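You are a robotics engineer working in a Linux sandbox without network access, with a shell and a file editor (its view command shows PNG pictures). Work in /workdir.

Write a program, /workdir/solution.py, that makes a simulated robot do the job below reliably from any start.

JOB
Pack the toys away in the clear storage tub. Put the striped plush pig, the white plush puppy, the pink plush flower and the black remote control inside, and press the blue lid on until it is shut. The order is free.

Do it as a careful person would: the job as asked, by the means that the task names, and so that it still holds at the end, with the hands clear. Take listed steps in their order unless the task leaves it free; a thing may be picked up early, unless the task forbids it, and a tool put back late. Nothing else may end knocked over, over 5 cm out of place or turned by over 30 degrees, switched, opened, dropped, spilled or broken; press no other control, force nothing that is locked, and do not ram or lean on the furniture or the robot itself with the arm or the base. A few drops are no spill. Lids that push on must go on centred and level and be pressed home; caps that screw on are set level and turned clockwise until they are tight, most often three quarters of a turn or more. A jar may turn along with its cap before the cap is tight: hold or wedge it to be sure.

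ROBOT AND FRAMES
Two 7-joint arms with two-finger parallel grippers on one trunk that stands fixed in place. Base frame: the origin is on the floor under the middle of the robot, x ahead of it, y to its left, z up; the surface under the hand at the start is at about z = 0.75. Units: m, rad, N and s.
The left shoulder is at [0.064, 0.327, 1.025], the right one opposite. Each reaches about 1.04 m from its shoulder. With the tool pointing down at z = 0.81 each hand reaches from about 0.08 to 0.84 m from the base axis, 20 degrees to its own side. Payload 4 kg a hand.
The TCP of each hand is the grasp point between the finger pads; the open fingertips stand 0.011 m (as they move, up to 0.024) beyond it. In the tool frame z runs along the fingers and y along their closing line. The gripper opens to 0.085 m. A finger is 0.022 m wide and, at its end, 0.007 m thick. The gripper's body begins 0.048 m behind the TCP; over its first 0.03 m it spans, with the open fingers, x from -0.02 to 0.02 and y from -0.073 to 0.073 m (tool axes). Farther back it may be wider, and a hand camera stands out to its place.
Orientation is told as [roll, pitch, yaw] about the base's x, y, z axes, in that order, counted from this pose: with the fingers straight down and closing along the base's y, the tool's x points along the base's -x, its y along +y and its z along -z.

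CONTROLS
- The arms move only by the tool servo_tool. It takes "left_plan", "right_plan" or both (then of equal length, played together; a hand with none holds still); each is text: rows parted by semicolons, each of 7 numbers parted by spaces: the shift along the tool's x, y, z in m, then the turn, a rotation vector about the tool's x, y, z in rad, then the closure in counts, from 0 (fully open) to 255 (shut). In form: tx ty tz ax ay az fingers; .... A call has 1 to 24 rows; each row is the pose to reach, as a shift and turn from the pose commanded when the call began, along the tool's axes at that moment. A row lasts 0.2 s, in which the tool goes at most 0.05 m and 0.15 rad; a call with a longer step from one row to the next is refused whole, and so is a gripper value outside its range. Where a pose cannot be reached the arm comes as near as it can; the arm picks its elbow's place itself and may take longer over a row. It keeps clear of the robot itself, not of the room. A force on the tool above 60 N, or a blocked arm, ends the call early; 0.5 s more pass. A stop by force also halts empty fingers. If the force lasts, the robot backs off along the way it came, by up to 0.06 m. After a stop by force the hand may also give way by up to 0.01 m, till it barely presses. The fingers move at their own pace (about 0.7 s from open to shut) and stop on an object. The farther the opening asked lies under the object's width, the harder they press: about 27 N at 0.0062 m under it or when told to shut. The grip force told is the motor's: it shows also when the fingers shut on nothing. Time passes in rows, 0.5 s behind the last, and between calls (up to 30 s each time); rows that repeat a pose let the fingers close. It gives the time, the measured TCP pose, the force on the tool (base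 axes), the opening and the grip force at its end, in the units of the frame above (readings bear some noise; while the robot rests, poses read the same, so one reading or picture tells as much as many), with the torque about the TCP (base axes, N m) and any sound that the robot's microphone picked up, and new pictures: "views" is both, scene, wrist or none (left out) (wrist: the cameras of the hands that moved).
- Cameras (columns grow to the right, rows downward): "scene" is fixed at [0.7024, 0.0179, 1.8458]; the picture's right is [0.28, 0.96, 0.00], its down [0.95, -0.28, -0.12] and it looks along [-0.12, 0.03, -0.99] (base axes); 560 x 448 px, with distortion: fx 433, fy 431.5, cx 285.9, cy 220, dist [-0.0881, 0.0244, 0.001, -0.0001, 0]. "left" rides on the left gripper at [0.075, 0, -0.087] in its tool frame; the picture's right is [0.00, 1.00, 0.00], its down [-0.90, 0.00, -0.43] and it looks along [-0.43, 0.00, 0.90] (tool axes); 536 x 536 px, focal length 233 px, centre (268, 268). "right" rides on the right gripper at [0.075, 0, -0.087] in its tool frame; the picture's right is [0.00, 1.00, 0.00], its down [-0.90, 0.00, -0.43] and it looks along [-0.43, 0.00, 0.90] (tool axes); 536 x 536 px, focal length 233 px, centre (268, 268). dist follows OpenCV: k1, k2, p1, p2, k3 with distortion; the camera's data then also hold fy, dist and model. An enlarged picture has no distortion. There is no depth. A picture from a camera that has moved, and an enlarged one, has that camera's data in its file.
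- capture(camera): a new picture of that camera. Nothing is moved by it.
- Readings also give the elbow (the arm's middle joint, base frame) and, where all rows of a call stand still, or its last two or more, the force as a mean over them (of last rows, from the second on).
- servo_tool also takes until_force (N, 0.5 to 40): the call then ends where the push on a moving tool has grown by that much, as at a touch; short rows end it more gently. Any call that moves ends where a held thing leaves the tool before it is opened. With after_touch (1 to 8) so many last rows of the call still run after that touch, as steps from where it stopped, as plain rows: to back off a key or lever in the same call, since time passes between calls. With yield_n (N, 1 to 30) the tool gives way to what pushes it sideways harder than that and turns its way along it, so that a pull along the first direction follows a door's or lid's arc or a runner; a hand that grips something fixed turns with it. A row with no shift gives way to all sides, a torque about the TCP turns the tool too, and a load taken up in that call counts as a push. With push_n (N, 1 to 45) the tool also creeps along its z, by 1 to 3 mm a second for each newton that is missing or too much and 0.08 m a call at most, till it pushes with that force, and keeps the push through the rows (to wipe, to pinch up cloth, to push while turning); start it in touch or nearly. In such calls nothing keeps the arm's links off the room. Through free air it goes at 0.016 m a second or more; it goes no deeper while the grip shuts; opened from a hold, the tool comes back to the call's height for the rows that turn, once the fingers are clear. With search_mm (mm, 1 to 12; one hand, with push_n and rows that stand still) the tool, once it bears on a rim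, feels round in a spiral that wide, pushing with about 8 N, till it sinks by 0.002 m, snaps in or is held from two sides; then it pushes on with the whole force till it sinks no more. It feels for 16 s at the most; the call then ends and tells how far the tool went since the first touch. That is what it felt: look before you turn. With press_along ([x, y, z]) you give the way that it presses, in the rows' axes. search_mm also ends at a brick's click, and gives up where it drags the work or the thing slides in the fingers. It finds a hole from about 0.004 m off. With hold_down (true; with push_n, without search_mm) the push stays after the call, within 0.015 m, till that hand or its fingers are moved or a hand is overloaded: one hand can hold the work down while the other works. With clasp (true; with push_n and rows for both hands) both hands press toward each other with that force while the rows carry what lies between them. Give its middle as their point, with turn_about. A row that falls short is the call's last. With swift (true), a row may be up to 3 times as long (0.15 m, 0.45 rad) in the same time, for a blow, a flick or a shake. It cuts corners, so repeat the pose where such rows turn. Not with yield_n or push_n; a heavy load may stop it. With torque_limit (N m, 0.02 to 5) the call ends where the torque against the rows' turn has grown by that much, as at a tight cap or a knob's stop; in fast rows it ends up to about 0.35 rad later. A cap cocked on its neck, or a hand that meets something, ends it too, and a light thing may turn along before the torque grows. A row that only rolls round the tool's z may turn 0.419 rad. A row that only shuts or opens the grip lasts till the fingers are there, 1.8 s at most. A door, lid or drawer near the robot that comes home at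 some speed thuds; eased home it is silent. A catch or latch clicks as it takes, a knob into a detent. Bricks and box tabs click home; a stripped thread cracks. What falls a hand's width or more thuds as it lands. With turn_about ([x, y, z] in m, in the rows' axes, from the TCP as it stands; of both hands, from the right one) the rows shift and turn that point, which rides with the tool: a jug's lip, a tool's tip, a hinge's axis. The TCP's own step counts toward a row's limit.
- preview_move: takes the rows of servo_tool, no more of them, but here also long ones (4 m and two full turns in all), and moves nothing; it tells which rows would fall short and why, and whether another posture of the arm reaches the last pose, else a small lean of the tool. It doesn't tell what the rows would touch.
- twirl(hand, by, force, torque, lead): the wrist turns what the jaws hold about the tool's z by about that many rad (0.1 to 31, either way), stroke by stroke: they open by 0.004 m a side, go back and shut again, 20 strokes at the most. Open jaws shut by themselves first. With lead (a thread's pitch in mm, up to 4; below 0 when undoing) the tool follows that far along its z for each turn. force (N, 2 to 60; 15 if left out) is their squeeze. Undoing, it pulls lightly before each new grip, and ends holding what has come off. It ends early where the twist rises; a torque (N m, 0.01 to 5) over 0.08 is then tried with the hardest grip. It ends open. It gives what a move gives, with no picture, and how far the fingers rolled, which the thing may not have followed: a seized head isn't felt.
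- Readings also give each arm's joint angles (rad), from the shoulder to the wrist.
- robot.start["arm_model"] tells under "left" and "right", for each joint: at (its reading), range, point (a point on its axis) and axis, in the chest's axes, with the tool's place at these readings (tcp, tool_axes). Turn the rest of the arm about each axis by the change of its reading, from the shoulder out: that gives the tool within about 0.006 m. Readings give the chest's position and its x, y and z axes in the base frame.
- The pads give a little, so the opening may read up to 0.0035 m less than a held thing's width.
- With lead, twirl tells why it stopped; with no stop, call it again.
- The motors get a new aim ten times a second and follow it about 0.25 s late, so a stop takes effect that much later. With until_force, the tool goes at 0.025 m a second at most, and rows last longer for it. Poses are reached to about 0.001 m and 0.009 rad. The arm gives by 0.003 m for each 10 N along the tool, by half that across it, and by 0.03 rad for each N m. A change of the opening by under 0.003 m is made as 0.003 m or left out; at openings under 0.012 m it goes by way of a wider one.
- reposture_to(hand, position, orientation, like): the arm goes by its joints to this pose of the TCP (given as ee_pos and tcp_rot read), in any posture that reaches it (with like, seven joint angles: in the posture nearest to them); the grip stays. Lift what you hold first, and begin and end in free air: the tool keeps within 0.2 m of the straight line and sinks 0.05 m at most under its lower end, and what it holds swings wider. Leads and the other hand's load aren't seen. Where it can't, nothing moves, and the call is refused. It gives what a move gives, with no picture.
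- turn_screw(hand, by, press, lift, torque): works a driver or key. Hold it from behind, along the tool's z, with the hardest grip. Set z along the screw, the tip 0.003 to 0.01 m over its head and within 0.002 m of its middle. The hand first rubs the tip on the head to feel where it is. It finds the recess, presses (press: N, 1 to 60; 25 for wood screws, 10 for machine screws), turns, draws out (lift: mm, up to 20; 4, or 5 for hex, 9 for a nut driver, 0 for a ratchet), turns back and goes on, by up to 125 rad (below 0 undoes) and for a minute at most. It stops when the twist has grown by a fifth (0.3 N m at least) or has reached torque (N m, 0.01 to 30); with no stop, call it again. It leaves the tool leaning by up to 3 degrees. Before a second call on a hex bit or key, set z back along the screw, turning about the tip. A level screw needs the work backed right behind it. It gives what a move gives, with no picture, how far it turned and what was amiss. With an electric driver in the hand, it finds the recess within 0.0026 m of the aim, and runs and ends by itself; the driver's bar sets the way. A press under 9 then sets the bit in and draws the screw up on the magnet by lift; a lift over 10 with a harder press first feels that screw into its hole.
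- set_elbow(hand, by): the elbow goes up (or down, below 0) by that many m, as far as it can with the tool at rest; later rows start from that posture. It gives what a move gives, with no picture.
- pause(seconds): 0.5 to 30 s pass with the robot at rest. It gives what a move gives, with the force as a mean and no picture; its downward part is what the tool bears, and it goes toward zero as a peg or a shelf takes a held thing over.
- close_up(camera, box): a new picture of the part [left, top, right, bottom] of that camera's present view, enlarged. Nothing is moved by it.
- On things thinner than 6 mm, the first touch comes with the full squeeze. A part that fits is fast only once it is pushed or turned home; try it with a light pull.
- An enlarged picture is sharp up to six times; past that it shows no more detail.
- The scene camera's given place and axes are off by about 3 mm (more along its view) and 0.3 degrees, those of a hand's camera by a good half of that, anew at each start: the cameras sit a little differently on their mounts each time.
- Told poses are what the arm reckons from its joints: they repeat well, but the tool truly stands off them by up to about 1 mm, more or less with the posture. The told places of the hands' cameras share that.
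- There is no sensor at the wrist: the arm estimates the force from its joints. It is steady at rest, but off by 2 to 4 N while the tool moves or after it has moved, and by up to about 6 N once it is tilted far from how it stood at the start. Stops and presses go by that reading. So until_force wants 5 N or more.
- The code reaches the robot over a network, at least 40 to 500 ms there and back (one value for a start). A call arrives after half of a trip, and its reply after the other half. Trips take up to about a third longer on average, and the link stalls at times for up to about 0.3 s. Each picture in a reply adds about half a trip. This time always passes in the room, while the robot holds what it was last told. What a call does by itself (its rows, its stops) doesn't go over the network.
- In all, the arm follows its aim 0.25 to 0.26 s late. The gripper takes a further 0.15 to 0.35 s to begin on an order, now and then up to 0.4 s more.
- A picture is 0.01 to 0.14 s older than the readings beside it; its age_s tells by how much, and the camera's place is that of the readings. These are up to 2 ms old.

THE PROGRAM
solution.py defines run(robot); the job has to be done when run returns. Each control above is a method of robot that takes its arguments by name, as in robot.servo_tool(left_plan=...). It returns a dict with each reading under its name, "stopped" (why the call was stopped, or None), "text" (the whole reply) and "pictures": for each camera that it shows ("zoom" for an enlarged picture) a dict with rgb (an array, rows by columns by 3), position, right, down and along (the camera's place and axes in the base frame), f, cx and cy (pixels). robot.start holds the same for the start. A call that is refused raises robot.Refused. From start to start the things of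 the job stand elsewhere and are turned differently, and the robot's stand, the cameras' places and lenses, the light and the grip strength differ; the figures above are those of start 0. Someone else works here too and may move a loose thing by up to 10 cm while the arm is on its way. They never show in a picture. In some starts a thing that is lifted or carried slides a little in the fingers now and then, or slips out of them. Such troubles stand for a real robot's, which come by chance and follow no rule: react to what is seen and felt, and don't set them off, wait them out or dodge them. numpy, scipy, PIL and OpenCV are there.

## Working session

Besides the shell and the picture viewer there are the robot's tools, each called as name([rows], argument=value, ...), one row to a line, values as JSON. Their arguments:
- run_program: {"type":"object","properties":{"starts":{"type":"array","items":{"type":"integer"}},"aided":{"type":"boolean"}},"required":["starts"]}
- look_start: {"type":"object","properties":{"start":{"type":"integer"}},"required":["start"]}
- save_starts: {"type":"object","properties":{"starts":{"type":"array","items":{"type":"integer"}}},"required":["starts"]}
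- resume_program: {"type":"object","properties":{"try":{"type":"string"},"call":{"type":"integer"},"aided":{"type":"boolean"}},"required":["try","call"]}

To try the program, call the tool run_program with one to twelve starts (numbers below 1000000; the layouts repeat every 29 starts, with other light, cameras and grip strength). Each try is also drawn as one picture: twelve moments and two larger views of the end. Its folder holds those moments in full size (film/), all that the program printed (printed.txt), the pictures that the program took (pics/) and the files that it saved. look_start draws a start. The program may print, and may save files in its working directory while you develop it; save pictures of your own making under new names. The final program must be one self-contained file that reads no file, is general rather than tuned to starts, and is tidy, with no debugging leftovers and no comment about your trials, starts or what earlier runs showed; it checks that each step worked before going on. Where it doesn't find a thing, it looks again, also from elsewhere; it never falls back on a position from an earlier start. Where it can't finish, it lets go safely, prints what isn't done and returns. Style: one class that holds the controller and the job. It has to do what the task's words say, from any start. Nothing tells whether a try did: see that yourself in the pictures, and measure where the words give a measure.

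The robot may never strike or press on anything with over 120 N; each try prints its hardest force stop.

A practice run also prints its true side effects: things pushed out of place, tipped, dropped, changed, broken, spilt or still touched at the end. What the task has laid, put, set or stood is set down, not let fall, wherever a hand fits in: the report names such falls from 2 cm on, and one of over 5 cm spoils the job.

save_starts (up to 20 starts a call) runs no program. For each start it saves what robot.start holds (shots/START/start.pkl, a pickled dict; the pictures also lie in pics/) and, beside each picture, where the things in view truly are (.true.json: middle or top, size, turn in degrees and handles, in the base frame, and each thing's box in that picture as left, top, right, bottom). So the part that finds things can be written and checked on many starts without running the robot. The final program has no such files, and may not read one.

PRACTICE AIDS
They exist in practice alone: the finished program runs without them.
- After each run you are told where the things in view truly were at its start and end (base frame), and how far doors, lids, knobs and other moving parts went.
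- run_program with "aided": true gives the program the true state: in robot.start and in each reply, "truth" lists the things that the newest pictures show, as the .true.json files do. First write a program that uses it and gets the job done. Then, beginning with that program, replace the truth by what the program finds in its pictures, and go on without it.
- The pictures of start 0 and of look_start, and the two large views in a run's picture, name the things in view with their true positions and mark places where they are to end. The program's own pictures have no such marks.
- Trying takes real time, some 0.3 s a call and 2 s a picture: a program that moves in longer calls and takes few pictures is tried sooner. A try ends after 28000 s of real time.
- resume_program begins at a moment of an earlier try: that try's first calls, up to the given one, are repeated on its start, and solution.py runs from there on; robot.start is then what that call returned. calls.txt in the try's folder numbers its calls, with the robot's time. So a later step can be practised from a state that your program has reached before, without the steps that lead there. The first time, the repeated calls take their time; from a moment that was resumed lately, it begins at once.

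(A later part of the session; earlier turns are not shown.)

View /tmp/m.png

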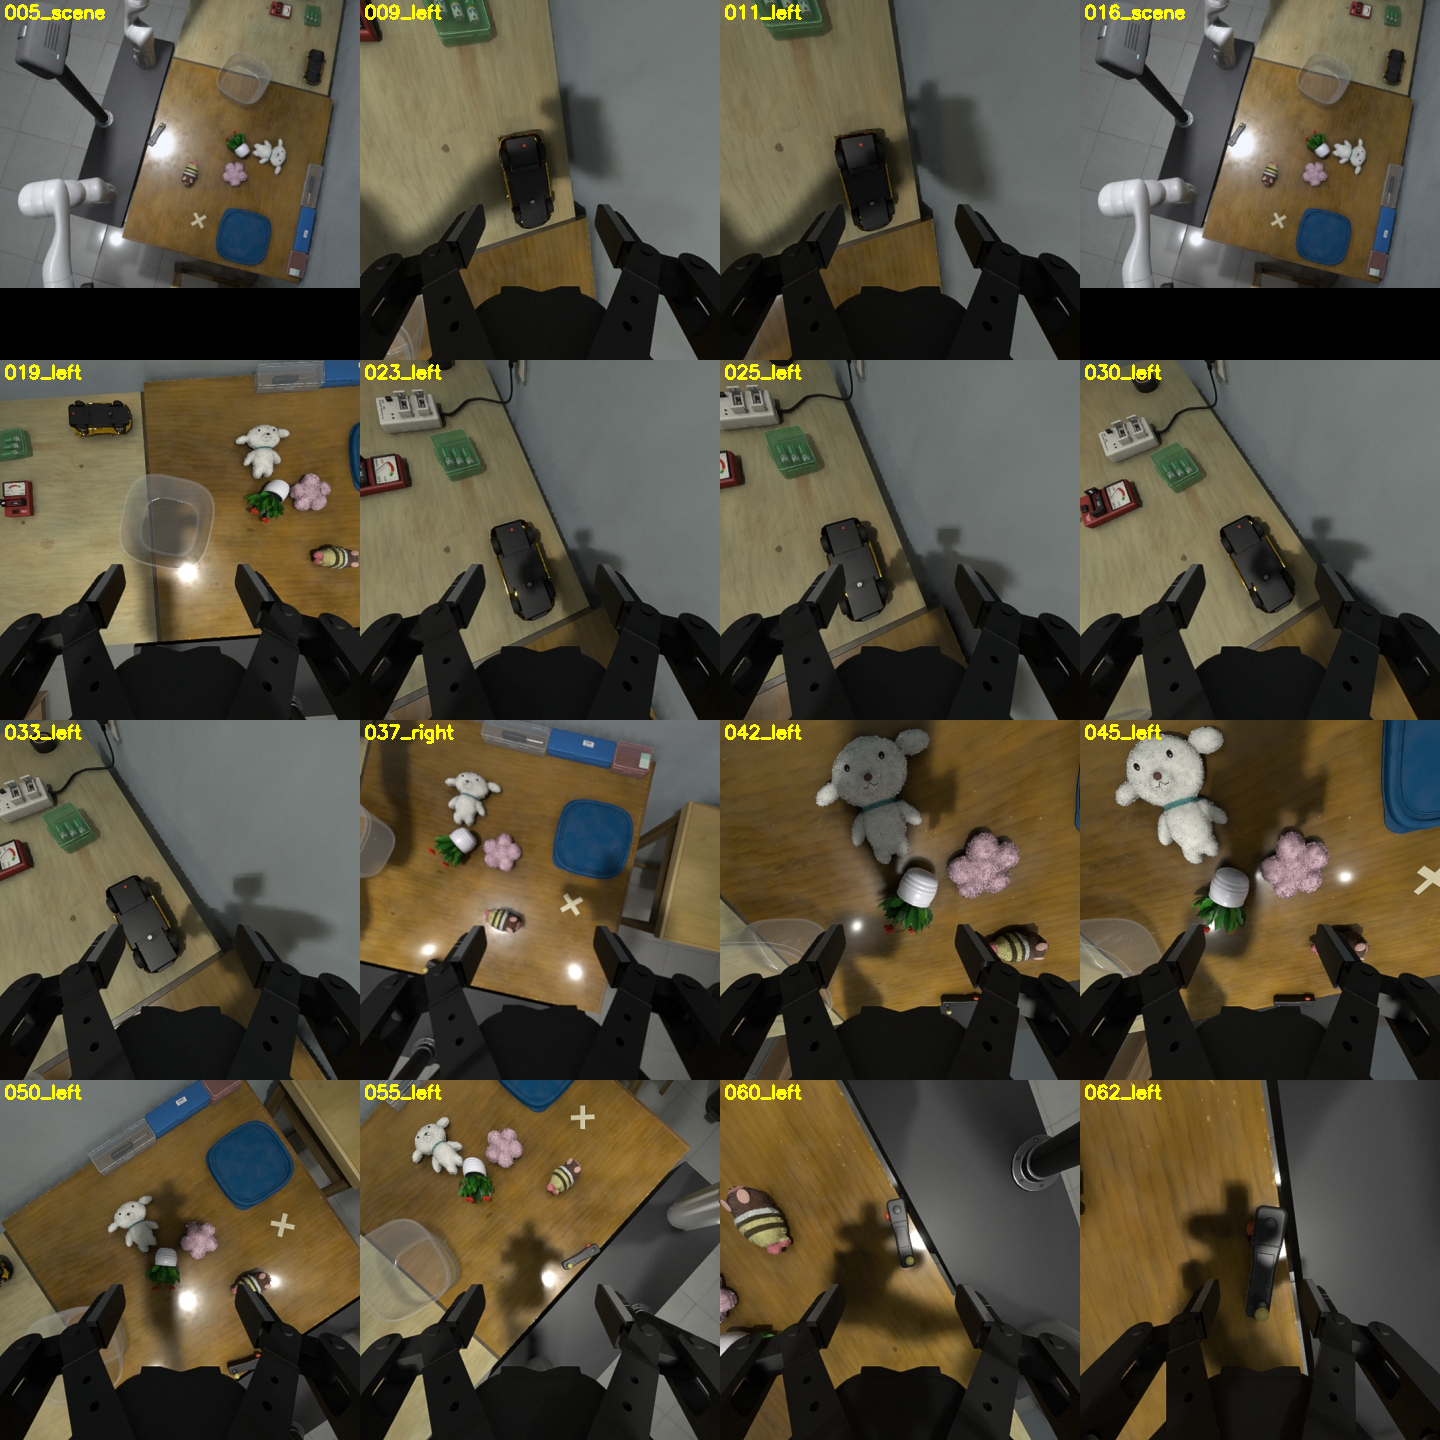

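```bash
cd /workdir && cmp dev/main.py solution.py && wc -l solution.py && sed -n 1,420p solution.py
```

```text
998 solution.py
"""Packs the remote, flower, pig and puppy into the clear tub and presses the blue lid shut.

The left hand lays each toy into its own place in the tub.  The lid is too wide and flat to be
pinched from above, so the right hand slides it part way over the table's edge, takes it by its
faces, lays it on the rim and slides it home.  The left hand then presses it down.

A thing's place is (x, y, yaw) in the base frame; a hand's pose is a point and a rotation matrix.
"""
from itertools import product

import cv2
import numpy as np
from numpy.linalg import norm
from scipy import fft, ndimage, optimize
from scipy.spatial.transform import Rotation

UP = np.array([0.0, 0.0, 1.0])
TOOL_DOWN = np.diag([-1.0, 1.0, -1.0])
TABLE = 0.75
RIM = TABLE + 0.104
LID_THICKNESS = 0.011
LID_SEATED = RIM + 0.006
WORK_AREA = ((0.12, -0.62), (1.06, 0.76))
WRIST_LENGTH = 0.31
ARM_LENGTH = 0.725
PARKED = {'left': ((0.2, 0.7, 1.1), 1.2), 'right': ((0.2, -0.65, 1.1), -1.2)}
LOOKOUTS = (('left', 0.45, 0.3), ('right', 0.45, -0.25), ('left', 0.55, 0.0), ('left', 0.27, 0.1))
LEVEL_POSTURE = (-1.3, 1.2, 0.1, 1.5, 2.3, -1.8, 1.3)

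# Rounded squares: half width and exponent.
OUTLINES = {'tub': (0.111, 3.2), 'lid': (0.1152, 3.3)}
# What a hand must keep clear of: half length, half width, corner radius and height.
BULK = {
    'tub': (0.112, 0.112, 0.07, 0.104), 'plant': (0.06, 0.045, 0.04, 0.08),
    'puppy': (0.07, 0.05, 0.04, 0.04), 'flower': (0.055, 0.055, 0.055, 0.035),
    'pig': (0.055, 0.03, 0.025, 0.05), 'remote': (0.06, 0.018, 0.01, 0.04),
}

# How things look from above: the height of their outline, their symmetry, the mix of log
# colours that sets them off from wood, and their patches as (colour, x, y, half length,
# half width, exponent, turn).
WOOD, WHITE, PINK = (112, 86, 45), (180, 180, 175), (170, 143, 151)
YELLOW, SOOT, SKIN = (160, 153, 105), (45, 40, 25), (170, 130, 115)
RED_BUTTON = (-0.0365, -0.018)
REMOTE = [((60, 60, 60), 0, 0, 0.06, 0.016, 8, 0), ((200, 75, 45), *RED_BUTTON, 0.007, 0.005, 2, 0),
          (YELLOW, 0.043, 0.002, 0.007, 0.007, 2, 0)]
LOOKS = {
    'puppy': (TABLE + 0.022, 1, (0, 0, 0.6), [
        (WHITE, 0.032, 0, 0.036, 0.048, 2, 0), (WHITE, -0.04, 0, 0.043, 0.029, 3, 0),
        (WHITE, 0.036, 0.062, 0.011, 0.02, 2, 0), (WHITE, -0.028, 0.038, 0.022, 0.011, 2, -0.6),
        (WHITE, 0.036, -0.062, 0.011, 0.02, 2, 0), (WHITE, -0.028, -0.038, 0.022, 0.011, 2, 0.6)]),
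    'flower': (TABLE + 0.018, 5, (1.6, -3, 1.6), [(PINK, 0, 0, 0.036, 0.036, 2, 0)] + [
        (PINK, 0.035 * np.cos(a), 0.035 * np.sin(a), 0.022, 0.022, 2, 0)
        for a in np.radians(range(36, 360, 72))]),
    'pig': (TABLE + 0.035, 1, (-0.7, 1.1, 0.9), [
        ((190, 100, 110), -0.052, 0, 0.01, 0.013, 2, 0), (YELLOW, -0.018, 0, 0.031, 0.028, 2.4, 0),
        ((70, 52, 44), 0.026, 0, 0.025, 0.027, 2.6, 0), (WHITE, 0.001, 0, 0.004, 0.03, 4, 0),
        (SOOT, -0.006, 0, 0.0035, 0.03, 4, 0), (SOOT, -0.02, 0, 0.0035, 0.028, 4, 0),
        (SKIN, 0.028, 0.017, 0.01, 0.007, 2, 0.3), (SKIN, 0.028, -0.017, 0.01, 0.007, 2, -0.3)]),
    'remote': (TABLE + 0.018, 1, (1.7, 0, -1.0), REMOTE),
    'glaring remote': (TABLE + 0.018, 1, (1.7, 0, -1.7), REMOTE),
    'fallen remote': (TABLE + 0.03, 2, (1.7, 0, -0.3), [((50, 50, 50), 0, 0, 0.06, 0.013, 8, 0)]),
    'plant': (TABLE + 0.04, 1, (-1.8, 1.6, 0.5), [
        ((37, 80, 31), 0.014, 0, 0.027, 0.046, 2.4, 0), (WHITE, -0.032, 0, 0.025, 0.03, 4, 0)]),
    'lid': (TABLE + 0.007, 4, (-0.6, 0, 0.6), [((26, 62, 92), 0, 0, 0.1152, 0.1152, 3.3, 0)]),
    'tub': (RIM, 4, (-3, 0, 4), [((125, 108, 85), 0, 0, 0.111, 0.111, 3.2, 0)]),
}
CHROMA = np.array([[1, -1, 0], [0, -1, 1]], np.float32)
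SURE = {'puppy': 0.22, 'flower': 0.2, 'pig': 0.2, 'remote': 0.24, 'plant': 0.1, 'lid': 0.35, 'tub': 0.42}

# How a toy is taken: the point along its own axis, a lead along the hand's heading, the number
# of headings that fit it, the opening and the hand's usual lean.
GRASPS = {
    'remote': (0.0, 0.0, 2, 0.065, 0.25), 'flower': (0.0, 0.012, 5, 0.085, 0.3),
    'pig': (0.0, 0.0, 2, 0.085, 0.25), 'puppy': (-0.028, 0.0, 2, 0.085, 0.4),
}
# Where it is laid: the hand's place along and across the tub, the height of what it lies on,
# the hand's sideways lean and the opening that frees it.
SLOTS = {
    'remote': (0.0, -0.037, 0.005, -0.2, 0.042), 'flower': (0.012, 0.02, 0.011, 0.15, 0.085),
    'pig': (-0.028, -0.04, 0.031, -0.25, 0.061), 'puppy': (-0.02, 0.02, 0.041, 0.0, 0.061),
}
EMPTY_GRIP, EASY_GRIP, FIRM_GRIP = 0.0012, 0.0025, 0.006
LID_HEADING = np.radians(58)
LID_BITE = 0.026
LID_SHORT = 0.03
LID_DROOP = 0.004


class Packer:
    def __init__(self, robot):
        self.robot = robot
        self.state = robot.start
        self.arms = {hand: self.read_arm(robot.start, hand) for hand in PARKED}
        self.opening = {hand: 0.085 for hand in PARKED}
        self.places = {}
        self.templates = {}
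        self.slipped = set()
        self.packed = set()
        self.first_scene = self.scene = None
        self.last_grasp = self.carried_to = None
        self.stick_side = 1
        self.remote_on_edge = False
        self.edges = None
        self.bias = np.zeros(3)
        self.snapped = False

    # Geometry

    @staticmethod
    def toward(angle):
        return np.array([np.cos(angle), np.sin(angle), 0.0])

    @staticmethod
    def wrap(angle, period=2 * np.pi):
        return (angle + period / 2) % period - period / 2

    @staticmethod
    def point(place, z):
        return np.array([place[0], place[1], z])

    @staticmethod
    def downward(heading, lean=0.0, roll=0.0):
        """A hand that points down, its camera toward `heading`, its tips leaning that way."""
        return Rotation.from_euler('ZXY', [heading, roll, -lean]).as_matrix() @ np.diag([1.0, -1, -1])

    def level(self, heading):
        """A hand that points level toward `heading`, one finger above the other."""
        return np.column_stack([self.toward(heading + np.pi / 2), UP, self.toward(heading)])

    @staticmethod
    def radius(half, power, angle):
        """From the middle of a rounded square to its outline."""
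        return half / (abs(np.cos(angle)) ** power + abs(np.sin(angle)) ** power) ** (1 / power)

    @staticmethod
    def tip_length(opening):
        return 0.0238 - 0.0128 * (opening / 0.085) ** 2.5

    def tip_drop(self, axes, opening):
        """How far the lowest corner of the fingertips lies under the TCP."""
        return abs(axes[2]) @ [0.011, opening / 2 + 0.007, self.tip_length(opening)]

    def clearance(self, tcp, axes, opening, skip=()):
        """The least gap between a hand, taken as a set of balls, and the known things."""
        balls = np.array(
            [(0, side * y, z, r) for side in (-1, 1) for y, z, r in (
                (opening / 2 + 0.003, 0.005, 0.01), (opening / 2 + 0.012, -0.03, 0.012),
                (0.042 + opening / 6, -0.065, 0.018))]
            + [(0.075, 0, -0.095, 0.025), (0, 0, -0.09, 0.04), (0, 0, -0.15, 0.05),
               (0, 0, -0.22, 0.05), (0, 0, -0.3, 0.05)])
        points = tcp + balls[:, :3] @ axes.T
        least = 1.0
        for name, (x, y, yaw) in self.places.items():
            if name in BULK and name not in skip:
                length, width, corner, height = BULK[name]
                local = (points[:, 0] - x + 1j * (points[:, 1] - y)) * np.exp(-1j * yaw)
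                beyond = np.maximum([abs(local.real) - length + corner, abs(local.imag) - width + corner], 0)
                aside, above = norm(beyond, axis=0) - corner, points[:, 2] - TABLE - height
                gap = np.where((aside > 0) & (above > 0), np.hypot(aside, above), np.maximum(aside, above))
                least = min(least, (gap - balls[:, 3]).min())
        return least

    # Arm model

    @staticmethod
    def read_arm(start, hand):
        model, chest = start['arm_model'][hand], np.array(start['chest axes']).T
        origin = np.array(start['chest position'])
        spins = np.array(model['axis']) @ chest.T
        return {'at': np.array(model['at']), 'range': np.array(model['range']),
                'points': np.array(model['point']) @ chest.T + origin,
                'spins': spins / norm(spins, axis=1)[:, None],
                'tcp': chest @ model['tcp'] + origin,
                'axes': Rotation.from_matrix(chest @ np.array(model['tool_axes']).T).as_matrix()}

    def forward(self, hand, joints):
        """The TCP's pose at these joint angles, and its Jacobian."""
        arm = self.arms[hand]
        turns = Rotation.from_rotvec(arm['spins'] * (joints - arm['at'])[:, None]).as_matrix()
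        turn, shift, points, spins = np.eye(3), np.zeros(3), [], []
        for point, spin, step in zip(arm['points'], arm['spins'], turns):
            points.append(turn @ point + shift)
            spins.append(turn @ spin)
            turn = turn @ step
            shift = points[-1] - turn @ point
        tcp = turn @ arm['tcp'] + shift
        jacobian = np.vstack([np.cross(spins, tcp - points).T, WRIST_LENGTH * np.transpose(spins)])
        return tcp, turn @ arm['axes'], jacobian

    def bearing(self, hand, place):
        shoulder = self.arms[hand]['points'][1]
        return np.arctan2(place[1] - shoulder[1], place[0] - shoulder[0])

    def within_reach(self, hand, tcp, axes):
        return 0.27 < norm(tcp - WRIST_LENGTH * axes[:, 2] - self.arms[hand]['points'][1]) < ARM_LENGTH

    def posture(self, hand, tcp, axes, seed=None):
        """Joint angles with the elbow up that reach the pose, or None."""
        arm = self.arms[hand]
        if seed is None:
            sense, bearing = arm['spins'][0][2], self.bearing(hand, tcp - WRIST_LENGTH * axes[:, 2])
            twist = self.wrap(np.arctan2(axes[1, 0], axes[0, 0]) - bearing)
            seed = (sense * bearing, 0.6, 0, 1.2, 0, 1.2, sense * twist)
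        joints, (low, high) = np.array(seed, float), (arm['range'] + [0.06, -0.06]).T
        for _ in range(60):
            place, turn, jacobian = self.forward(hand, joints)
            miss = np.r_[tcp - place, WRIST_LENGTH * Rotation.from_matrix(axes @ turn.T).as_rotvec()]
            if norm(miss) < 3e-4:
                return joints
            for _ in range(2):
                step = jacobian.T @ np.linalg.solve(jacobian @ jacobian.T + 4e-4 * np.eye(6), miss)
                jacobian[:, (joints <= low) & (step < 0) | (joints >= high) & (step > 0)] = 0
            joints = np.clip(joints + step * min(1, 0.4 / abs(step).max()), low, high)
        return None

    # Motion

    def pose(self, hand):
        turn = Rotation.from_euler('xyz', self.state[hand + '_tcp_rot']).as_matrix()
        return np.array(self.state[hand + '_ee_pos']), turn @ TOOL_DOWN

    def width(self, hand):
        return self.state[hand + '_gripper_width']

    def holds(self, hand, least=EMPTY_GRIP):
        """Whether something keeps the jaws wider than they were asked to stand."""
        return self.width(hand) > self.opening[hand] + least

    def call(self, control, **arguments):
        """Calls a control of the robot, listens for the lid's snap and notes how far a toy was carried."""
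        reply = getattr(self.robot, control)(**arguments)
        self.snapped |= 'snap' in str(reply.get('heard'))
        if self.holds('left'):
            self.carried_to = reply.get('left_ee_pos', self.carried_to)
        return reply

    def servo(self, hand, rows, **options):
        """Plays rows of (shift, turn, opening), given in base axes; tells whether all of them ran."""
        axes = self.pose(hand)[1]
        plan = []
        for shift, turn, opening in rows:
            counts = np.interp(opening, [0, 0.018, 0.028, 0.0417, 0.0651, 0.0792, 0.085],
                               [255, 200, 170, 130, 60, 20, 0])
            plan.append(' '.join(f'{value:.5f}' for value in (*shift @ axes, *turn @ axes)) + f' {counts:.0f}')
        self.opening[hand] = rows[-1][2]
        self.state = self.call('servo_tool', **{hand + '_plan': '; '.join(plan)}, **options)
        return not self.state['stopped']

    def shift(self, hand, shift, turn=(0, 0, 0), step=0.045, **options):
        """A straight move from the pose last commanded."""
        shift, turn = np.asarray(shift, float), np.asarray(turn, float)
        count = int(max(norm(shift) / step, norm(turn) / 0.14)) + 1
        for done in range(0, count, 24):
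            parts = np.arange(1, min(count - done, 24) + 1) / count
            if not self.servo(hand, [(shift * k, turn * k, self.opening[hand]) for k in parts], **options):
                return False
        return True

    def move(self, hand, tcp, axes=None, **options):
        """A straight move to a pose; tells whether the hand got there."""
        here, now = self.pose(hand)
        turn = Rotation.from_matrix((now if axes is None else axes) @ now.T).as_rotvec()
        return self.shift(hand, tcp - here, turn, **options) and norm(self.pose(hand)[0] - tcp) < 0.015

    def swing(self, hand, tcp, axes, seed=None):
        """A move by the joints through free air, into a posture with the elbow up."""
        joints = self.posture(hand, tcp, axes, seed)
        joints = seed if joints is None else joints.tolist()
        like = {'like': list(joints)} if joints else {}
        angles = Rotation.from_matrix(axes @ TOOL_DOWN.T).as_euler('xyz')
        try:
            self.state = self.call(
                'reposture_to', hand=hand, position=[float(v) for v in tcp], orientation=angles.tolist(), **like)
        except self.robot.Refused:
            return self.move(hand, tcp, axes)
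        return norm(self.pose(hand)[0] - tcp) < 0.015

    def grip(self, hand, opening):
        self.servo(hand, [(np.zeros(3), np.zeros(3), opening)])

    def rise(self, hand, z=0.97):
        """Up into free air; a hand that is far out also draws back a little."""
        tcp, axes = self.pose(hand)
        back = 0 if self.within_reach(hand, self.point(tcp, z + 0.03), axes) else 0.8 * abs(axes[2, 2])
        if tcp[2] < z - 0.005:
            self.shift(hand, (z - tcp[2]) * (UP - back * self.point(axes[:, 2], 0)), step=0.035)

    def park(self, hand):
        tcp, heading = PARKED[hand]
        if norm(self.pose(hand)[0] - tcp) > 0.02:
            self.rise(hand)
            self.swing(hand, np.array(tcp), self.downward(heading))

    # Vision

    def picture(self, camera):
        picture = self.call('capture', camera=camera)['pictures'][camera]
        if camera != 'scene':
            rows, columns = np.indices(picture['rgb'].shape[:2])
            aside = abs(columns - picture['cx']) - 1000 * self.width(camera)
            below = rows - picture['cy']
            picture['gripper'] = (below > 140) | (aside > -10) & (below > 15 + 0.5 * np.maximum(aside - 35, 0))
        return picture

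    def enlarged(self, point, half):
        """An enlarged part of the scene camera's view round a point."""
        scene = self.scene
        size = np.array(scene['rgb'].shape[1::-1])
        reach = half * scene['f'] / norm(point - scene['position'])
        middle = np.clip(self.project(scene, point), reach, size - reach)
        box = [int(v) for v in (*(middle - reach), *(middle + reach))]
        return self.call('close_up', camera='scene', box=box)['pictures']['zoom']

    @staticmethod
    def project(picture, points):
        rays = points - picture['position']
        depth = np.maximum(rays @ picture['along'], 1e-3)
        x, y = rays @ picture['right'] / depth, rays @ picture['down'] / depth
        if picture.get('dist') is not None:
            k1, k2, p1, p2, k3 = picture['dist']
            r = np.minimum(x * x + y * y, 1.5)
            gain = 1 + k1 * r + k2 * r * r + k3 * r ** 3
            x, y = (x * gain + 2 * p1 * x * y + p2 * (r + 2 * x * x),
                    y * gain + 2 * p2 * x * y + p1 * (r + 2 * y * y))
        return np.stack([picture['cx'] + picture['f'] * x,
                         picture['cy'] + picture.get('fy', picture['f']) * y], -1)

    def plan_view(self, picture, z, low, high, cell):
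        """Log colours of the level plane at height z (rows along x), and where it is in sight."""
        x, y = np.meshgrid(np.arange(low[0], high[0], cell), np.arange(low[1], high[1], cell), indexing='ij')
        u, v = np.float32(self.project(picture, np.dstack([x, y, np.full_like(x, z)]))).transpose(2, 0, 1)
        blur = max(0.4, 0.4 * cell * picture['f'] / max(picture['position'][2] - z, 0.1))
        rgb = cv2.remap(cv2.GaussianBlur(picture['rgb'], (0, 0), blur), u, v, cv2.INTER_LINEAR,
                        borderMode=cv2.BORDER_REPLICATE)
        free = ~picture.get('gripper', np.zeros(picture['rgb'].shape[:2], bool))
        sight = cv2.remap(np.uint8(free), u, v, cv2.INTER_NEAREST)
        return np.log(np.float32(rgb) + 12), cv2.erode(sight, np.ones((5, 5))) > 0

    @staticmethod
    def slopes(view, mix, cell):
        """Directions of the sharp edges in a mix of log colours, all of about unit strength."""
        sigma = 0.003 / cell
        mixed = cv2.GaussianBlur(view @ np.float32(mix), (0, 0), sigma)
        slope = np.dstack([cv2.Sobel(mixed, -1, *order, scale=sigma / 8) for order in ((0, 1), (1, 0))])
        soft = 2 * cv2.GaussianBlur(slope, (0, 0), 4 * sigma)
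        return slope / np.sqrt((slope ** 2 + soft ** 2).sum(2, keepdims=True) + 0.08 ** 2)

    def template(self, name, yaw, cell):
        """A thing drawn on wood: the edges of its two halves, its cells, their hues, the cells round it."""
        if (name, yaw, cell) not in self.templates:
            _, _, mix, patches = LOOKS[name]
            middle = int((max(np.hypot(*patch[1:3]) + 1.2 * max(patch[3:5]) for patch in patches) + 0.02) / cell)
            drawing = np.full((2 * middle + 1, 2 * middle + 1, 4), (*WOOD, 0), np.uint8)
            around = np.linspace(0, 2 * np.pi, 96, endpoint=False)
            for colour, x, y, length, width, power, turn in patches:
                line = self.radius(1, power, around) * (length * np.cos(around) + 1j * width * np.sin(around))
                line = (line * np.exp(1j * turn) + x + 1j * y) * np.exp(1j * yaw) / cell
                corners = np.int32(np.round(16 * (np.column_stack([line.imag, line.real]) + middle)))
                cv2.fillPoly(drawing, [corners], (*colour, 255), cv2.LINE_AA, 4)
            view = np.log(np.float32(drawing[..., :3]) + 12)
            edges = self.slopes(view, mix, cell)
            edges *= (edges ** 2).sum(2, keepdims=True)
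            cells = np.indices(view.shape[:2]) - middle
            left = (cells[1] * np.cos(yaw) > cells[0] * np.sin(yaw))[..., None]
            halves = [half[::-1, ::-1] / norm(half, axis=2).sum() for half in (edges * left, edges * ~left)]
            inside = cv2.erode(drawing[..., 3], np.ones((3, 3))) > 200
            away = cv2.distanceTransform(np.uint8(drawing[..., 3] < 128), cv2.DIST_L2, 3) * cell
            hues = cv2.GaussianBlur(view, (0, 0), 0.002 / cell)[inside] @ CHROMA.T
            self.templates[name, yaw, cell] = halves, cells[:, inside], hues, cells[:, abs(away - 0.011) < 0.005]
        return self.templates[name, yaw, cell]

    def candidates(self, picture, name, z, area=WORK_AREA, cell=0.003):
        """(score, place) of what looks like the thing at height z by shape and hue, best first."""
        _, symmetry, mix, patches = LOOKS[name]
        view, sight = self.plan_view(picture, z, *area, cell)
        yaws = np.radians(np.arange(0, 360 / symmetry, 10 if symmetry == 1 else 6))
        middle = len(self.template(name, 0, cell)[0][0]) // 2
        padded = [fft.next_fast_len(size + middle, True) for size in sight.shape]
        spectrum = fft.rfft2(self.slopes(view, mix, cell) * sight[..., None], padded, axes=(0, 1))
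        fits = np.array([[fft.irfft2((spectrum * fft.rfft2(half, padded, axes=(0, 1))).sum(2), padded)
                          for half in self.template(name, yaw, cell)[0]] for yaw in yaws])
        fits = np.sqrt(np.maximum(fits, 0).prod(1))[:, middle:middle + len(sight), middle:middle + len(sight.T)]
        shape = fits.max(0)
        peaks = np.argwhere((shape == cv2.dilate(shape, np.ones((9, 9)))) & (shape > 0.15))
        hue = cv2.GaussianBlur(view, (0, 0), 0.002 / cell) @ CHROMA.T
        wooden = (hue[..., 1] < -0.12) & (hue.sum(2) < -0.08) & (hue[..., 0] > -0.1) | (view.min(2) > 5.2)
        loose = {'tub': 3, 'lid': 2.5, 'plant': 2}.get(name, 1)
        redness = (hue[..., 0] - cv2.GaussianBlur(hue[..., 0], (0, 0), 0.008 / cell)) * sight
        last = np.array(sight.shape)[:, None] - 1
        found = []
        for peak in peaks[np.argsort(-shape[tuple(peaks.T)])[:60]]:
            turn = fits[:, peak[0], peak[1]].argmax()
            score, place = shape[tuple(peak)], np.r_[area[0] + peak * cell, yaws[turn]]
            if patches is REMOTE:
                red, along, turn = max((*self.red_button(redness, peak, yaws[k], cell), k)
                                       for k in (turn, (turn + len(yaws) // 2) % len(yaws)))
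                score *= np.clip(red / 0.17, 0.4, 1)
                place = np.r_[place[:2], yaws[turn]] + (red > 0.12) * along * self.toward(yaws[turn])
                peak = np.int32(np.round((place[:2] - area[0]) / cell))
            _, inside, hues, around = self.template(name, yaws[turn], cell)
            red, blue = (hue[tuple(np.clip(inside + peak[:, None], 0, last))] - hues).T / loose
            alike = np.exp(-0.5 * (((blue - red) / 0.3) ** 2 + ((blue + red) / 0.14) ** 2))
            front = self.toward(place[2])[:2] @ inside > 0
            likeness = np.sqrt(alike[front].mean() * alike[~front].mean())
            on_wood = min(1, 0.3 + wooden[tuple(np.clip(around + peak[:, None], 0, last))].mean())
            found.append((score * likeness * on_wood, place))
        return sorted(found, key=lambda item: -item[0])

    @staticmethod
    def red_button(redness, peak, yaw, cell):
        """How red the remote's button shows, and how far lengthwise from where the outline puts it."""
        along = np.arange(-0.018, 0.019, 0.001)
        local = along[:, None] + complex(*RED_BUTTON) + 1j * np.arange(-0.006, 0.007, 0.002)
        cells = complex(*peak) + local * np.exp(1j * yaw) / cell
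        red = ndimage.map_coordinates(redness, [cells.real, cells.imag], order=1).max(1)
        return red.max(), along[red >= red.max() - 0.05].mean()

    def trace(self, picture, name, place, z):
        """Fits the outline of the rim or the lid at height z; gives (score, place)."""
```

```bash
cd /workdir && sed -n 420,760p solution.py
```

```text
        """Fits the outline of the rim or the lid at height z; gives (score, place)."""
        cell, low = 0.001, place[:2] - 0.17
        view, sight = self.plan_view(picture, z, low, low + 0.34, cell)
        around = np.linspace(0, 2 * np.pi, 120, endpoint=False)
        line = self.radius(*OUTLINES[name], around) * np.exp(1j * around)
        outward = 1j * (np.roll(line, 1) - np.roll(line, -1))
        outward /= abs(outward)

        def sample(image, guess, offset):
            points = ((line + offset * outward) * np.exp(1j * guess[2]) + complex(*guess[:2] - low)) / cell
            return ndimage.map_coordinates(image, [points.real, points.imag], order=1, mode='nearest')

        for sigma in (0.003, 0.0012):
            mixed = cv2.GaussianBlur(view @ np.float32(LOOKS[name][2]), (0, 0), sigma / cell)
            seen = sample(np.float32(sight), place, 0) > 0.5

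            def misfit(guess):
                contrast = sample(mixed, guess, -sigma) - sample(mixed, guess, sigma)
                return -np.tanh(contrast[seen] / 0.4).sum() / max(seen.sum(), 60)

            simplex = np.vstack([place, place + np.diag([sigma, sigma, 10 * sigma])])
            best = optimize.minimize(misfit, place, method='Nelder-Mead',
                                     options={'initial_simplex': simplex, 'xatol': 5e-5, 'fatol': 1e-4})
            place = best.x
        return -best.fun, place

    def in_tub(self, place, margin=0.0):
        x, y, yaw = self.places['tub']
        local = complex(place[0] - x, place[1] - y) * np.exp(-1j * yaw)
        return abs(local) < self.radius(*OUTLINES['tub'], np.angle(local)) + margin

    def spot(self, picture, name, near=None, z=None, strict=False):
        """Likely places of a thing in a picture, best first; toys in the tub don't count."""
        z = z or LOOKS[name][0]
        reach = 0.3 if name in OUTLINES else 0.22
        area = () if near is None else ((near[:2] - reach, near[:2] + reach), 0.002)
        looks = {name: 1}
        if name == 'remote':
            looks['glaring remote'] = 0.8
            if name in self.slipped:
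                looks['fallen remote'] = 0.5
        found = [(trust * score, place) for look, trust in looks.items()
                 for score, place in self.candidates(picture, look, z, *area)]
        if name in OUTLINES:
            found = [self.trace(picture, name, place, z) for _, place in found[:3]]
        else:
            found = [item for item in found if self.possible(name, item[1])]
        places = []
        for score, place in sorted(found, key=lambda item: -item[0]):
            doubtful = strict or near is not None and norm(place[:2] - near[:2]) > 0.02
            if score > SURE[name] * (1 if doubtful else 0.5):
                if all(norm(place[:2] - better[:2]) > 0.008 for better in places):
                    places.append(place)
        return places

    def possible(self, name, place):
        """No other thing stands at the place; for a toy that has been moved, the table has changed there."""
        for other, known in self.places.items():
            if other == 'tub':
                if self.in_tub(place, 0.03 if name in self.packed - self.slipped else -0.02):
                    return False
            elif other != name and norm(place[:2] - known[:2]) < 0.045:
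                return False
        return name not in self.packed | self.slipped or self.change(place) > 0.08

    def change(self, place):
        """How much the scene camera's view of a place differs from its first."""
        first, now = (self.plan_view(picture, TABLE + 0.02, place[:2] - 0.02, place[:2] + 0.02, 0.004)[0]
                      for picture in (self.first_scene, self.scene))
        return abs(now - first).mean()

    def watch(self, name, near, z):
        """Where the scene camera sees the rim or the lid near a place, as the hands reckon; or None."""
        found = self.spot(self.enlarged(self.point(near, z), 0.19), name, near, z)
        return found[0] + self.bias if found else None

    def survey(self):
        """Looks over the table with both arms out of the way."""
        for hand in ('right', 'left'):
            self.park(hand)
        self.scene = self.picture('scene')
        self.first_scene = self.first_scene or self.scene
        self.places = {name: place for name, place in self.places.items() if name not in GRASPS}
        for name in ('tub', 'lid', 'plant', 'puppy', 'flower', 'pig', 'remote'):
            for place in self.spot(self.scene, name)[:1]:
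                self.places[name] = place

    def guesses(self, name):
        """Places to try for a thing: where it was last, then from the scene camera, then from above."""
        if name in self.places:
            yield self.places[name]
        self.survey()
        yield from self.spot(self.scene, name)[:3]
        if name in self.packed:
            return
        for hand, x, y in LOOKOUTS:
            self.rise(hand)
            self.swing(hand, np.array([x, y, 1.12]), self.downward(self.bearing(hand, (x, y)), 0.45))
            found = self.spot(self.picture(hand), name)[:2]
            self.park(hand)
            yield from found

    def examine(self, hand, name, place, **options):
        """A hand's picture and a thing's likely places in it; if none, from a step aside, out of the glare."""
        picture = self.picture(hand)
        found = self.spot(picture, name, place, **options)
        if not found:
            step = 0.08 * self.point(self.pose(hand)[1][:, 1], 0)
            self.shift(hand, step)
            picture = self.picture(hand)
            found = self.spot(picture, name, place, **options)
            self.shift(hand, -step)
        return picture, found

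    def find(self, hand, name):
        """Brings a hand to just short of the tub or the lid and measures it from there."""
        for place in self.guesses(name):
            for _ in range(3):
                self.overlook(hand, place)
                _, found = self.examine(hand, name, place)
                if not found:
                    break
                expected, place = place, found[0]
                self.places[name] = place
                if norm(place[:2] - expected[:2]) < 0.03:
                    return place
        raise RuntimeError(f'the {name} was not found')

    def overlook(self, hand, place):
        """Takes a hand to where its camera looks down on a place."""
        bearing = self.bearing(hand, place)
        for lean in (0.45, 0.3, 0.15, 0):
            tcp, axes = self.point(place, 0.99) - 0.35 * lean * self.toward(bearing), self.downward(bearing, lean)
            if norm(tcp - WRIST_LENGTH * axes[:, 2] - self.arms[hand]['points'][1]) > 0.31:
                break
        self.rise(hand)
        self.swing(hand, tcp, axes)

    def refresh(self, picture, name):
        """Updates the place of a thing if the picture shows it well."""
        if name in self.places and norm(self.places[name][:2] - picture['position'][:2]) < 0.25:
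            found = self.spot(picture, name, self.places[name])
            if found:
                self.places[name] = found[0]

    # Toys

    def plan_grasp(self, name, place):
        """The most natural pose that takes a toy with the hand clear of its neighbours."""
        along, lead, count, opening, usual = GRASPS[name]
        options = []
        for k, skew, lean, roll in product(range(count), (0, -0.2, 0.2), np.arange(-0.25, 0.9, 0.1),
                                           (0, -0.15, 0.15, -0.3, 0.3, -0.5, 0.5)):
            heading = place[2] + 2 * np.pi * k / count + skew
            axes = self.downward(heading, lean, roll)
            tcp = (self.point(place, TABLE + 0.003 + self.tip_drop(axes, opening))
                   + along * self.toward(place[2]) + lead * self.toward(heading))
            if self.within_reach('left', tcp, axes):
                twist = abs(self.wrap(heading - self.bearing('left', tcp)))
                options.append((abs(lean - usual) + 2.5 * abs(roll) + 2 * abs(skew) + 0.3 * twist, tcp, axes))
        best, least = None, np.inf
        for cost, tcp, axes in sorted(options, key=lambda option: option[0]):
            if cost > least:
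                break
            gap = min(self.clearance(tcp - back * axes[:, 2], axes, opening, {name}) for back in (0, 0.04))
            cost += 80 * max(0, 0.008 - gap)
            if cost < least and self.posture('left', tcp, axes) is not None:
                best, least = (tcp, axes), cost
        return best

    def hover(self, tcp, axes):
        self.rise('left')
        self.swing('left', tcp + 0.17 * UP - 0.14 * self.point(axes[:, 2], 0), axes)

    def approach(self, name):
        """Hovers over a toy until the hand's camera sees it as expected; gives the grasp, or None."""
        self.grip('left', 0.085)
        for place in self.guesses(name):
            grasp = self.plan_grasp(name, place)
            for _ in range(4):
                if grasp is None:
                    break
                self.hover(*grasp)
                picture, found = self.examine('left', name, place, strict=name not in self.slipped)
                if not found:
                    break
                self.places[name] = found[0]
                for other in ('tub', 'plant'):
                    self.refresh(picture, other)
                grasp = self.plan_grasp(name, found[0])
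                if grasp and norm(found[0][:2] - place[:2]) < 0.025:
                    if np.trace(grasp[1] @ self.pose('left')[1].T) < 2.7:
                        self.hover(*grasp)
                    return grasp
                place = found[0]
        self.places.pop(name, None)
        return None

    def pick(self, name, tcp, axes, wary):
        """Takes a toy and lifts it; gives the height and lean it was taken at, or None."""
        opening, place = GRASPS[name][3], self.places[name]
        self.opening['left'] = opening
        self.move('left', tcp - 0.055 * axes[:, 2], axes)
        seen = self.spot(self.picture('left'), name, place)
        if wary and not any(norm(other[:2] - place[:2]) < 0.012 for other in seen[:2]):
            self.places[name] = seen[0] if seen else place
            return None
        self.move('left', tcp, axes, step=0.005, until_force=12)
        if self.pose('left')[0][2] > tcp[2] + 0.008:
            return None
        # The fingertips swing down as they close, so the hand goes up by as much.
        rows, now = [], opening
        for closer in (0.072, 0.055, 0.0):
            if closer < opening:
                lift = UP * (self.tip_drop(axes, closer or 0.025) - self.tip_drop(axes, opening))
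                rows += [(lift, np.zeros(3), now), (lift, np.zeros(3), closer)]
                now = closer
        self.servo('left', rows)
        height = self.pose('left')[0][2]
        if not self.holds('left', FIRM_GRIP):
            self.shift('left', 0.004 * UP)
            self.grip('left', opening)
            return None
        if name == 'remote':
            self.ease_grip()
        self.rise('left', 0.99)
        return height, axes

    def ease_grip(self):
        """Holds a hard, tapered thing just tightly enough: jaws that drive on would shoot it away if it slid."""
        self.grip('left', self.width('left') - EASY_GRIP)
        if self.state['left_finger_force'] < 10:
            self.grip('left', 0)

    def plan_slot(self, name, height, taken, forward):
        """The pose that lays a toy, held as it was taken, into its place in the tub."""
        along, across, bed, roll, _ = SLOTS[name]
        if name == 'pig' and self.remote_on_edge:
            bed += 0.013
        tub = self.places['tub']
        heading = self.bearing('left', tub) + self.wrap(tub[2] - self.bearing('left', tub), np.pi / 2)
        along *= {'pig': self.stick_side, 'puppy': forward}.get(name, 1)
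        tcp = self.point(tub, height + bed) + along * self.toward(heading) + across * self.toward(heading + np.pi / 2)
        lean = np.clip(np.arcsin(taken[2, 0]), 0, 0.4) + (0.1 if name == 'puppy' else 0)
        while lean < 0.7 and not self.within_reach('left', tcp, self.downward(heading, lean, roll)):
            lean += 0.05
        return tcp, self.downward(heading, lean, roll)

    def stow(self, name, height, taken):
        """Lays the held toy into the tub; tells whether it was still in the hand by then."""
        forward = np.sign(taken[:, 0] @ self.toward(self.places[name][2]))
        if name == 'remote':
            self.stick_side = forward
            self.remote_on_edge = self.width('left') < 0.027
        for last in (False, False, True):
            if not self.holds('left'):
                return False
            tub = self.find('left', 'tub')
            tcp, axes = self.plan_slot(name, height, taken, forward)
            for goal in (self.point(tcp - 0.03 * axes[:, 2], 0.96), self.point(tcp, 0.9)):
                if self.holds('left'):
                    self.move('left', goal, axes)
            score, seen = self.trace(self.picture('left'), 'tub', tub, RIM)
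            if self.holds('left') and (last or score > 0.15 and norm(seen[:2] - tub[:2]) < 0.015):
                self.move('left', tcp, axes, step=0.005, until_force=8)
                if self.pose('left')[0][2] < tcp[2] + 0.025:
                    break
        if not self.holds('left'):
            return False
        self.release(SLOTS[name][4])
        return True

    def release(self, opening):
        """Lets a toy go and draws back; one that comes along between the fingers is laid down again."""
        back = -0.07 * self.pose('left')[1][:, 2]
        for _ in range(4):
            self.grip('left', opening)
            self.shift('left', back, step=0.015)
            self.grip('left', 0)
            if not self.holds('left'):
                return self.rise('left')
            self.shift('left', -back, step=0.005, until_force=8)
            opening = min(opening + 0.012, 0.085)
        raise RuntimeError('a toy clings to the fingers')

    def pack(self, name):
        """Brings a toy into the tub. One that slips out over it counts as packed unless seen outside."""
        before = None
        for _ in range(14):
            grasp = self.approach(name)
            if grasp is None:
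                break
            self.packed.discard(name)
            wary = before is None or norm(self.places[name][:2] - before[:2]) > 0.008
            before = self.places[name]
            self.last_grasp = grasp
            held = self.pick(name, *grasp, wary)
            if held:
                laid = self.stow(name, *held)
                self.places.pop(name, None)
                if self.in_tub(self.carried_to, 0.06):
                    self.packed.add(name)
                if laid:
                    break
                self.slipped.add(name)
        self.slipped.discard(name)

    def pack_toys(self):
        self.survey()
        if 'tub' not in self.places:
            self.find('left', 'tub')
        for name in GRASPS:
            self.pack(name)
        self.survey()
        for name in GRASPS:
            if name in self.places:
                self.pack(name)
        if len(self.packed) < len(GRASPS):
            raise RuntimeError('a toy could not be found or taken')

    # Lid

    def find_edges(self):
        """The x of the table's near edge and the y of its right edge."""
        self.swing('right', np.array([0.33, -0.3, 1.1]), self.downward(0, 0.2))
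        cell, low = 0.002, np.array([0.1, -0.65])
        view, sight = self.plan_view(self.picture('right'), TABLE, low, (0.65, -0.15), cell)
        wood = cv2.GaussianBlur(view[..., 0] - view[..., 2], (0, 0), 1)
        along, across = np.where(sight, np.gradient(wood), 0)
        right = np.median(across, axis=0).argmax()
        near = np.percentile(along[:, right:], 60, axis=1).argmax()
        self.edges = low + cell * np.array([near, right])

    def lid_pose(self, heading, short=0.0, z=LID_SEATED - LID_THICKNESS / 2):
        """The level hand whose shut fingertips just touch the edge of the lid, `short` of its seat."""
        tub = self.places['tub']
        back = self.radius(*OUTLINES['lid'], heading - tub[2]) + self.tip_length(0) + short
        return self.point(tub, z) - back * self.toward(heading), self.level(heading)

    def plan_lid(self):
        """The heading with which the right hand best lays the lid on the tub."""
```

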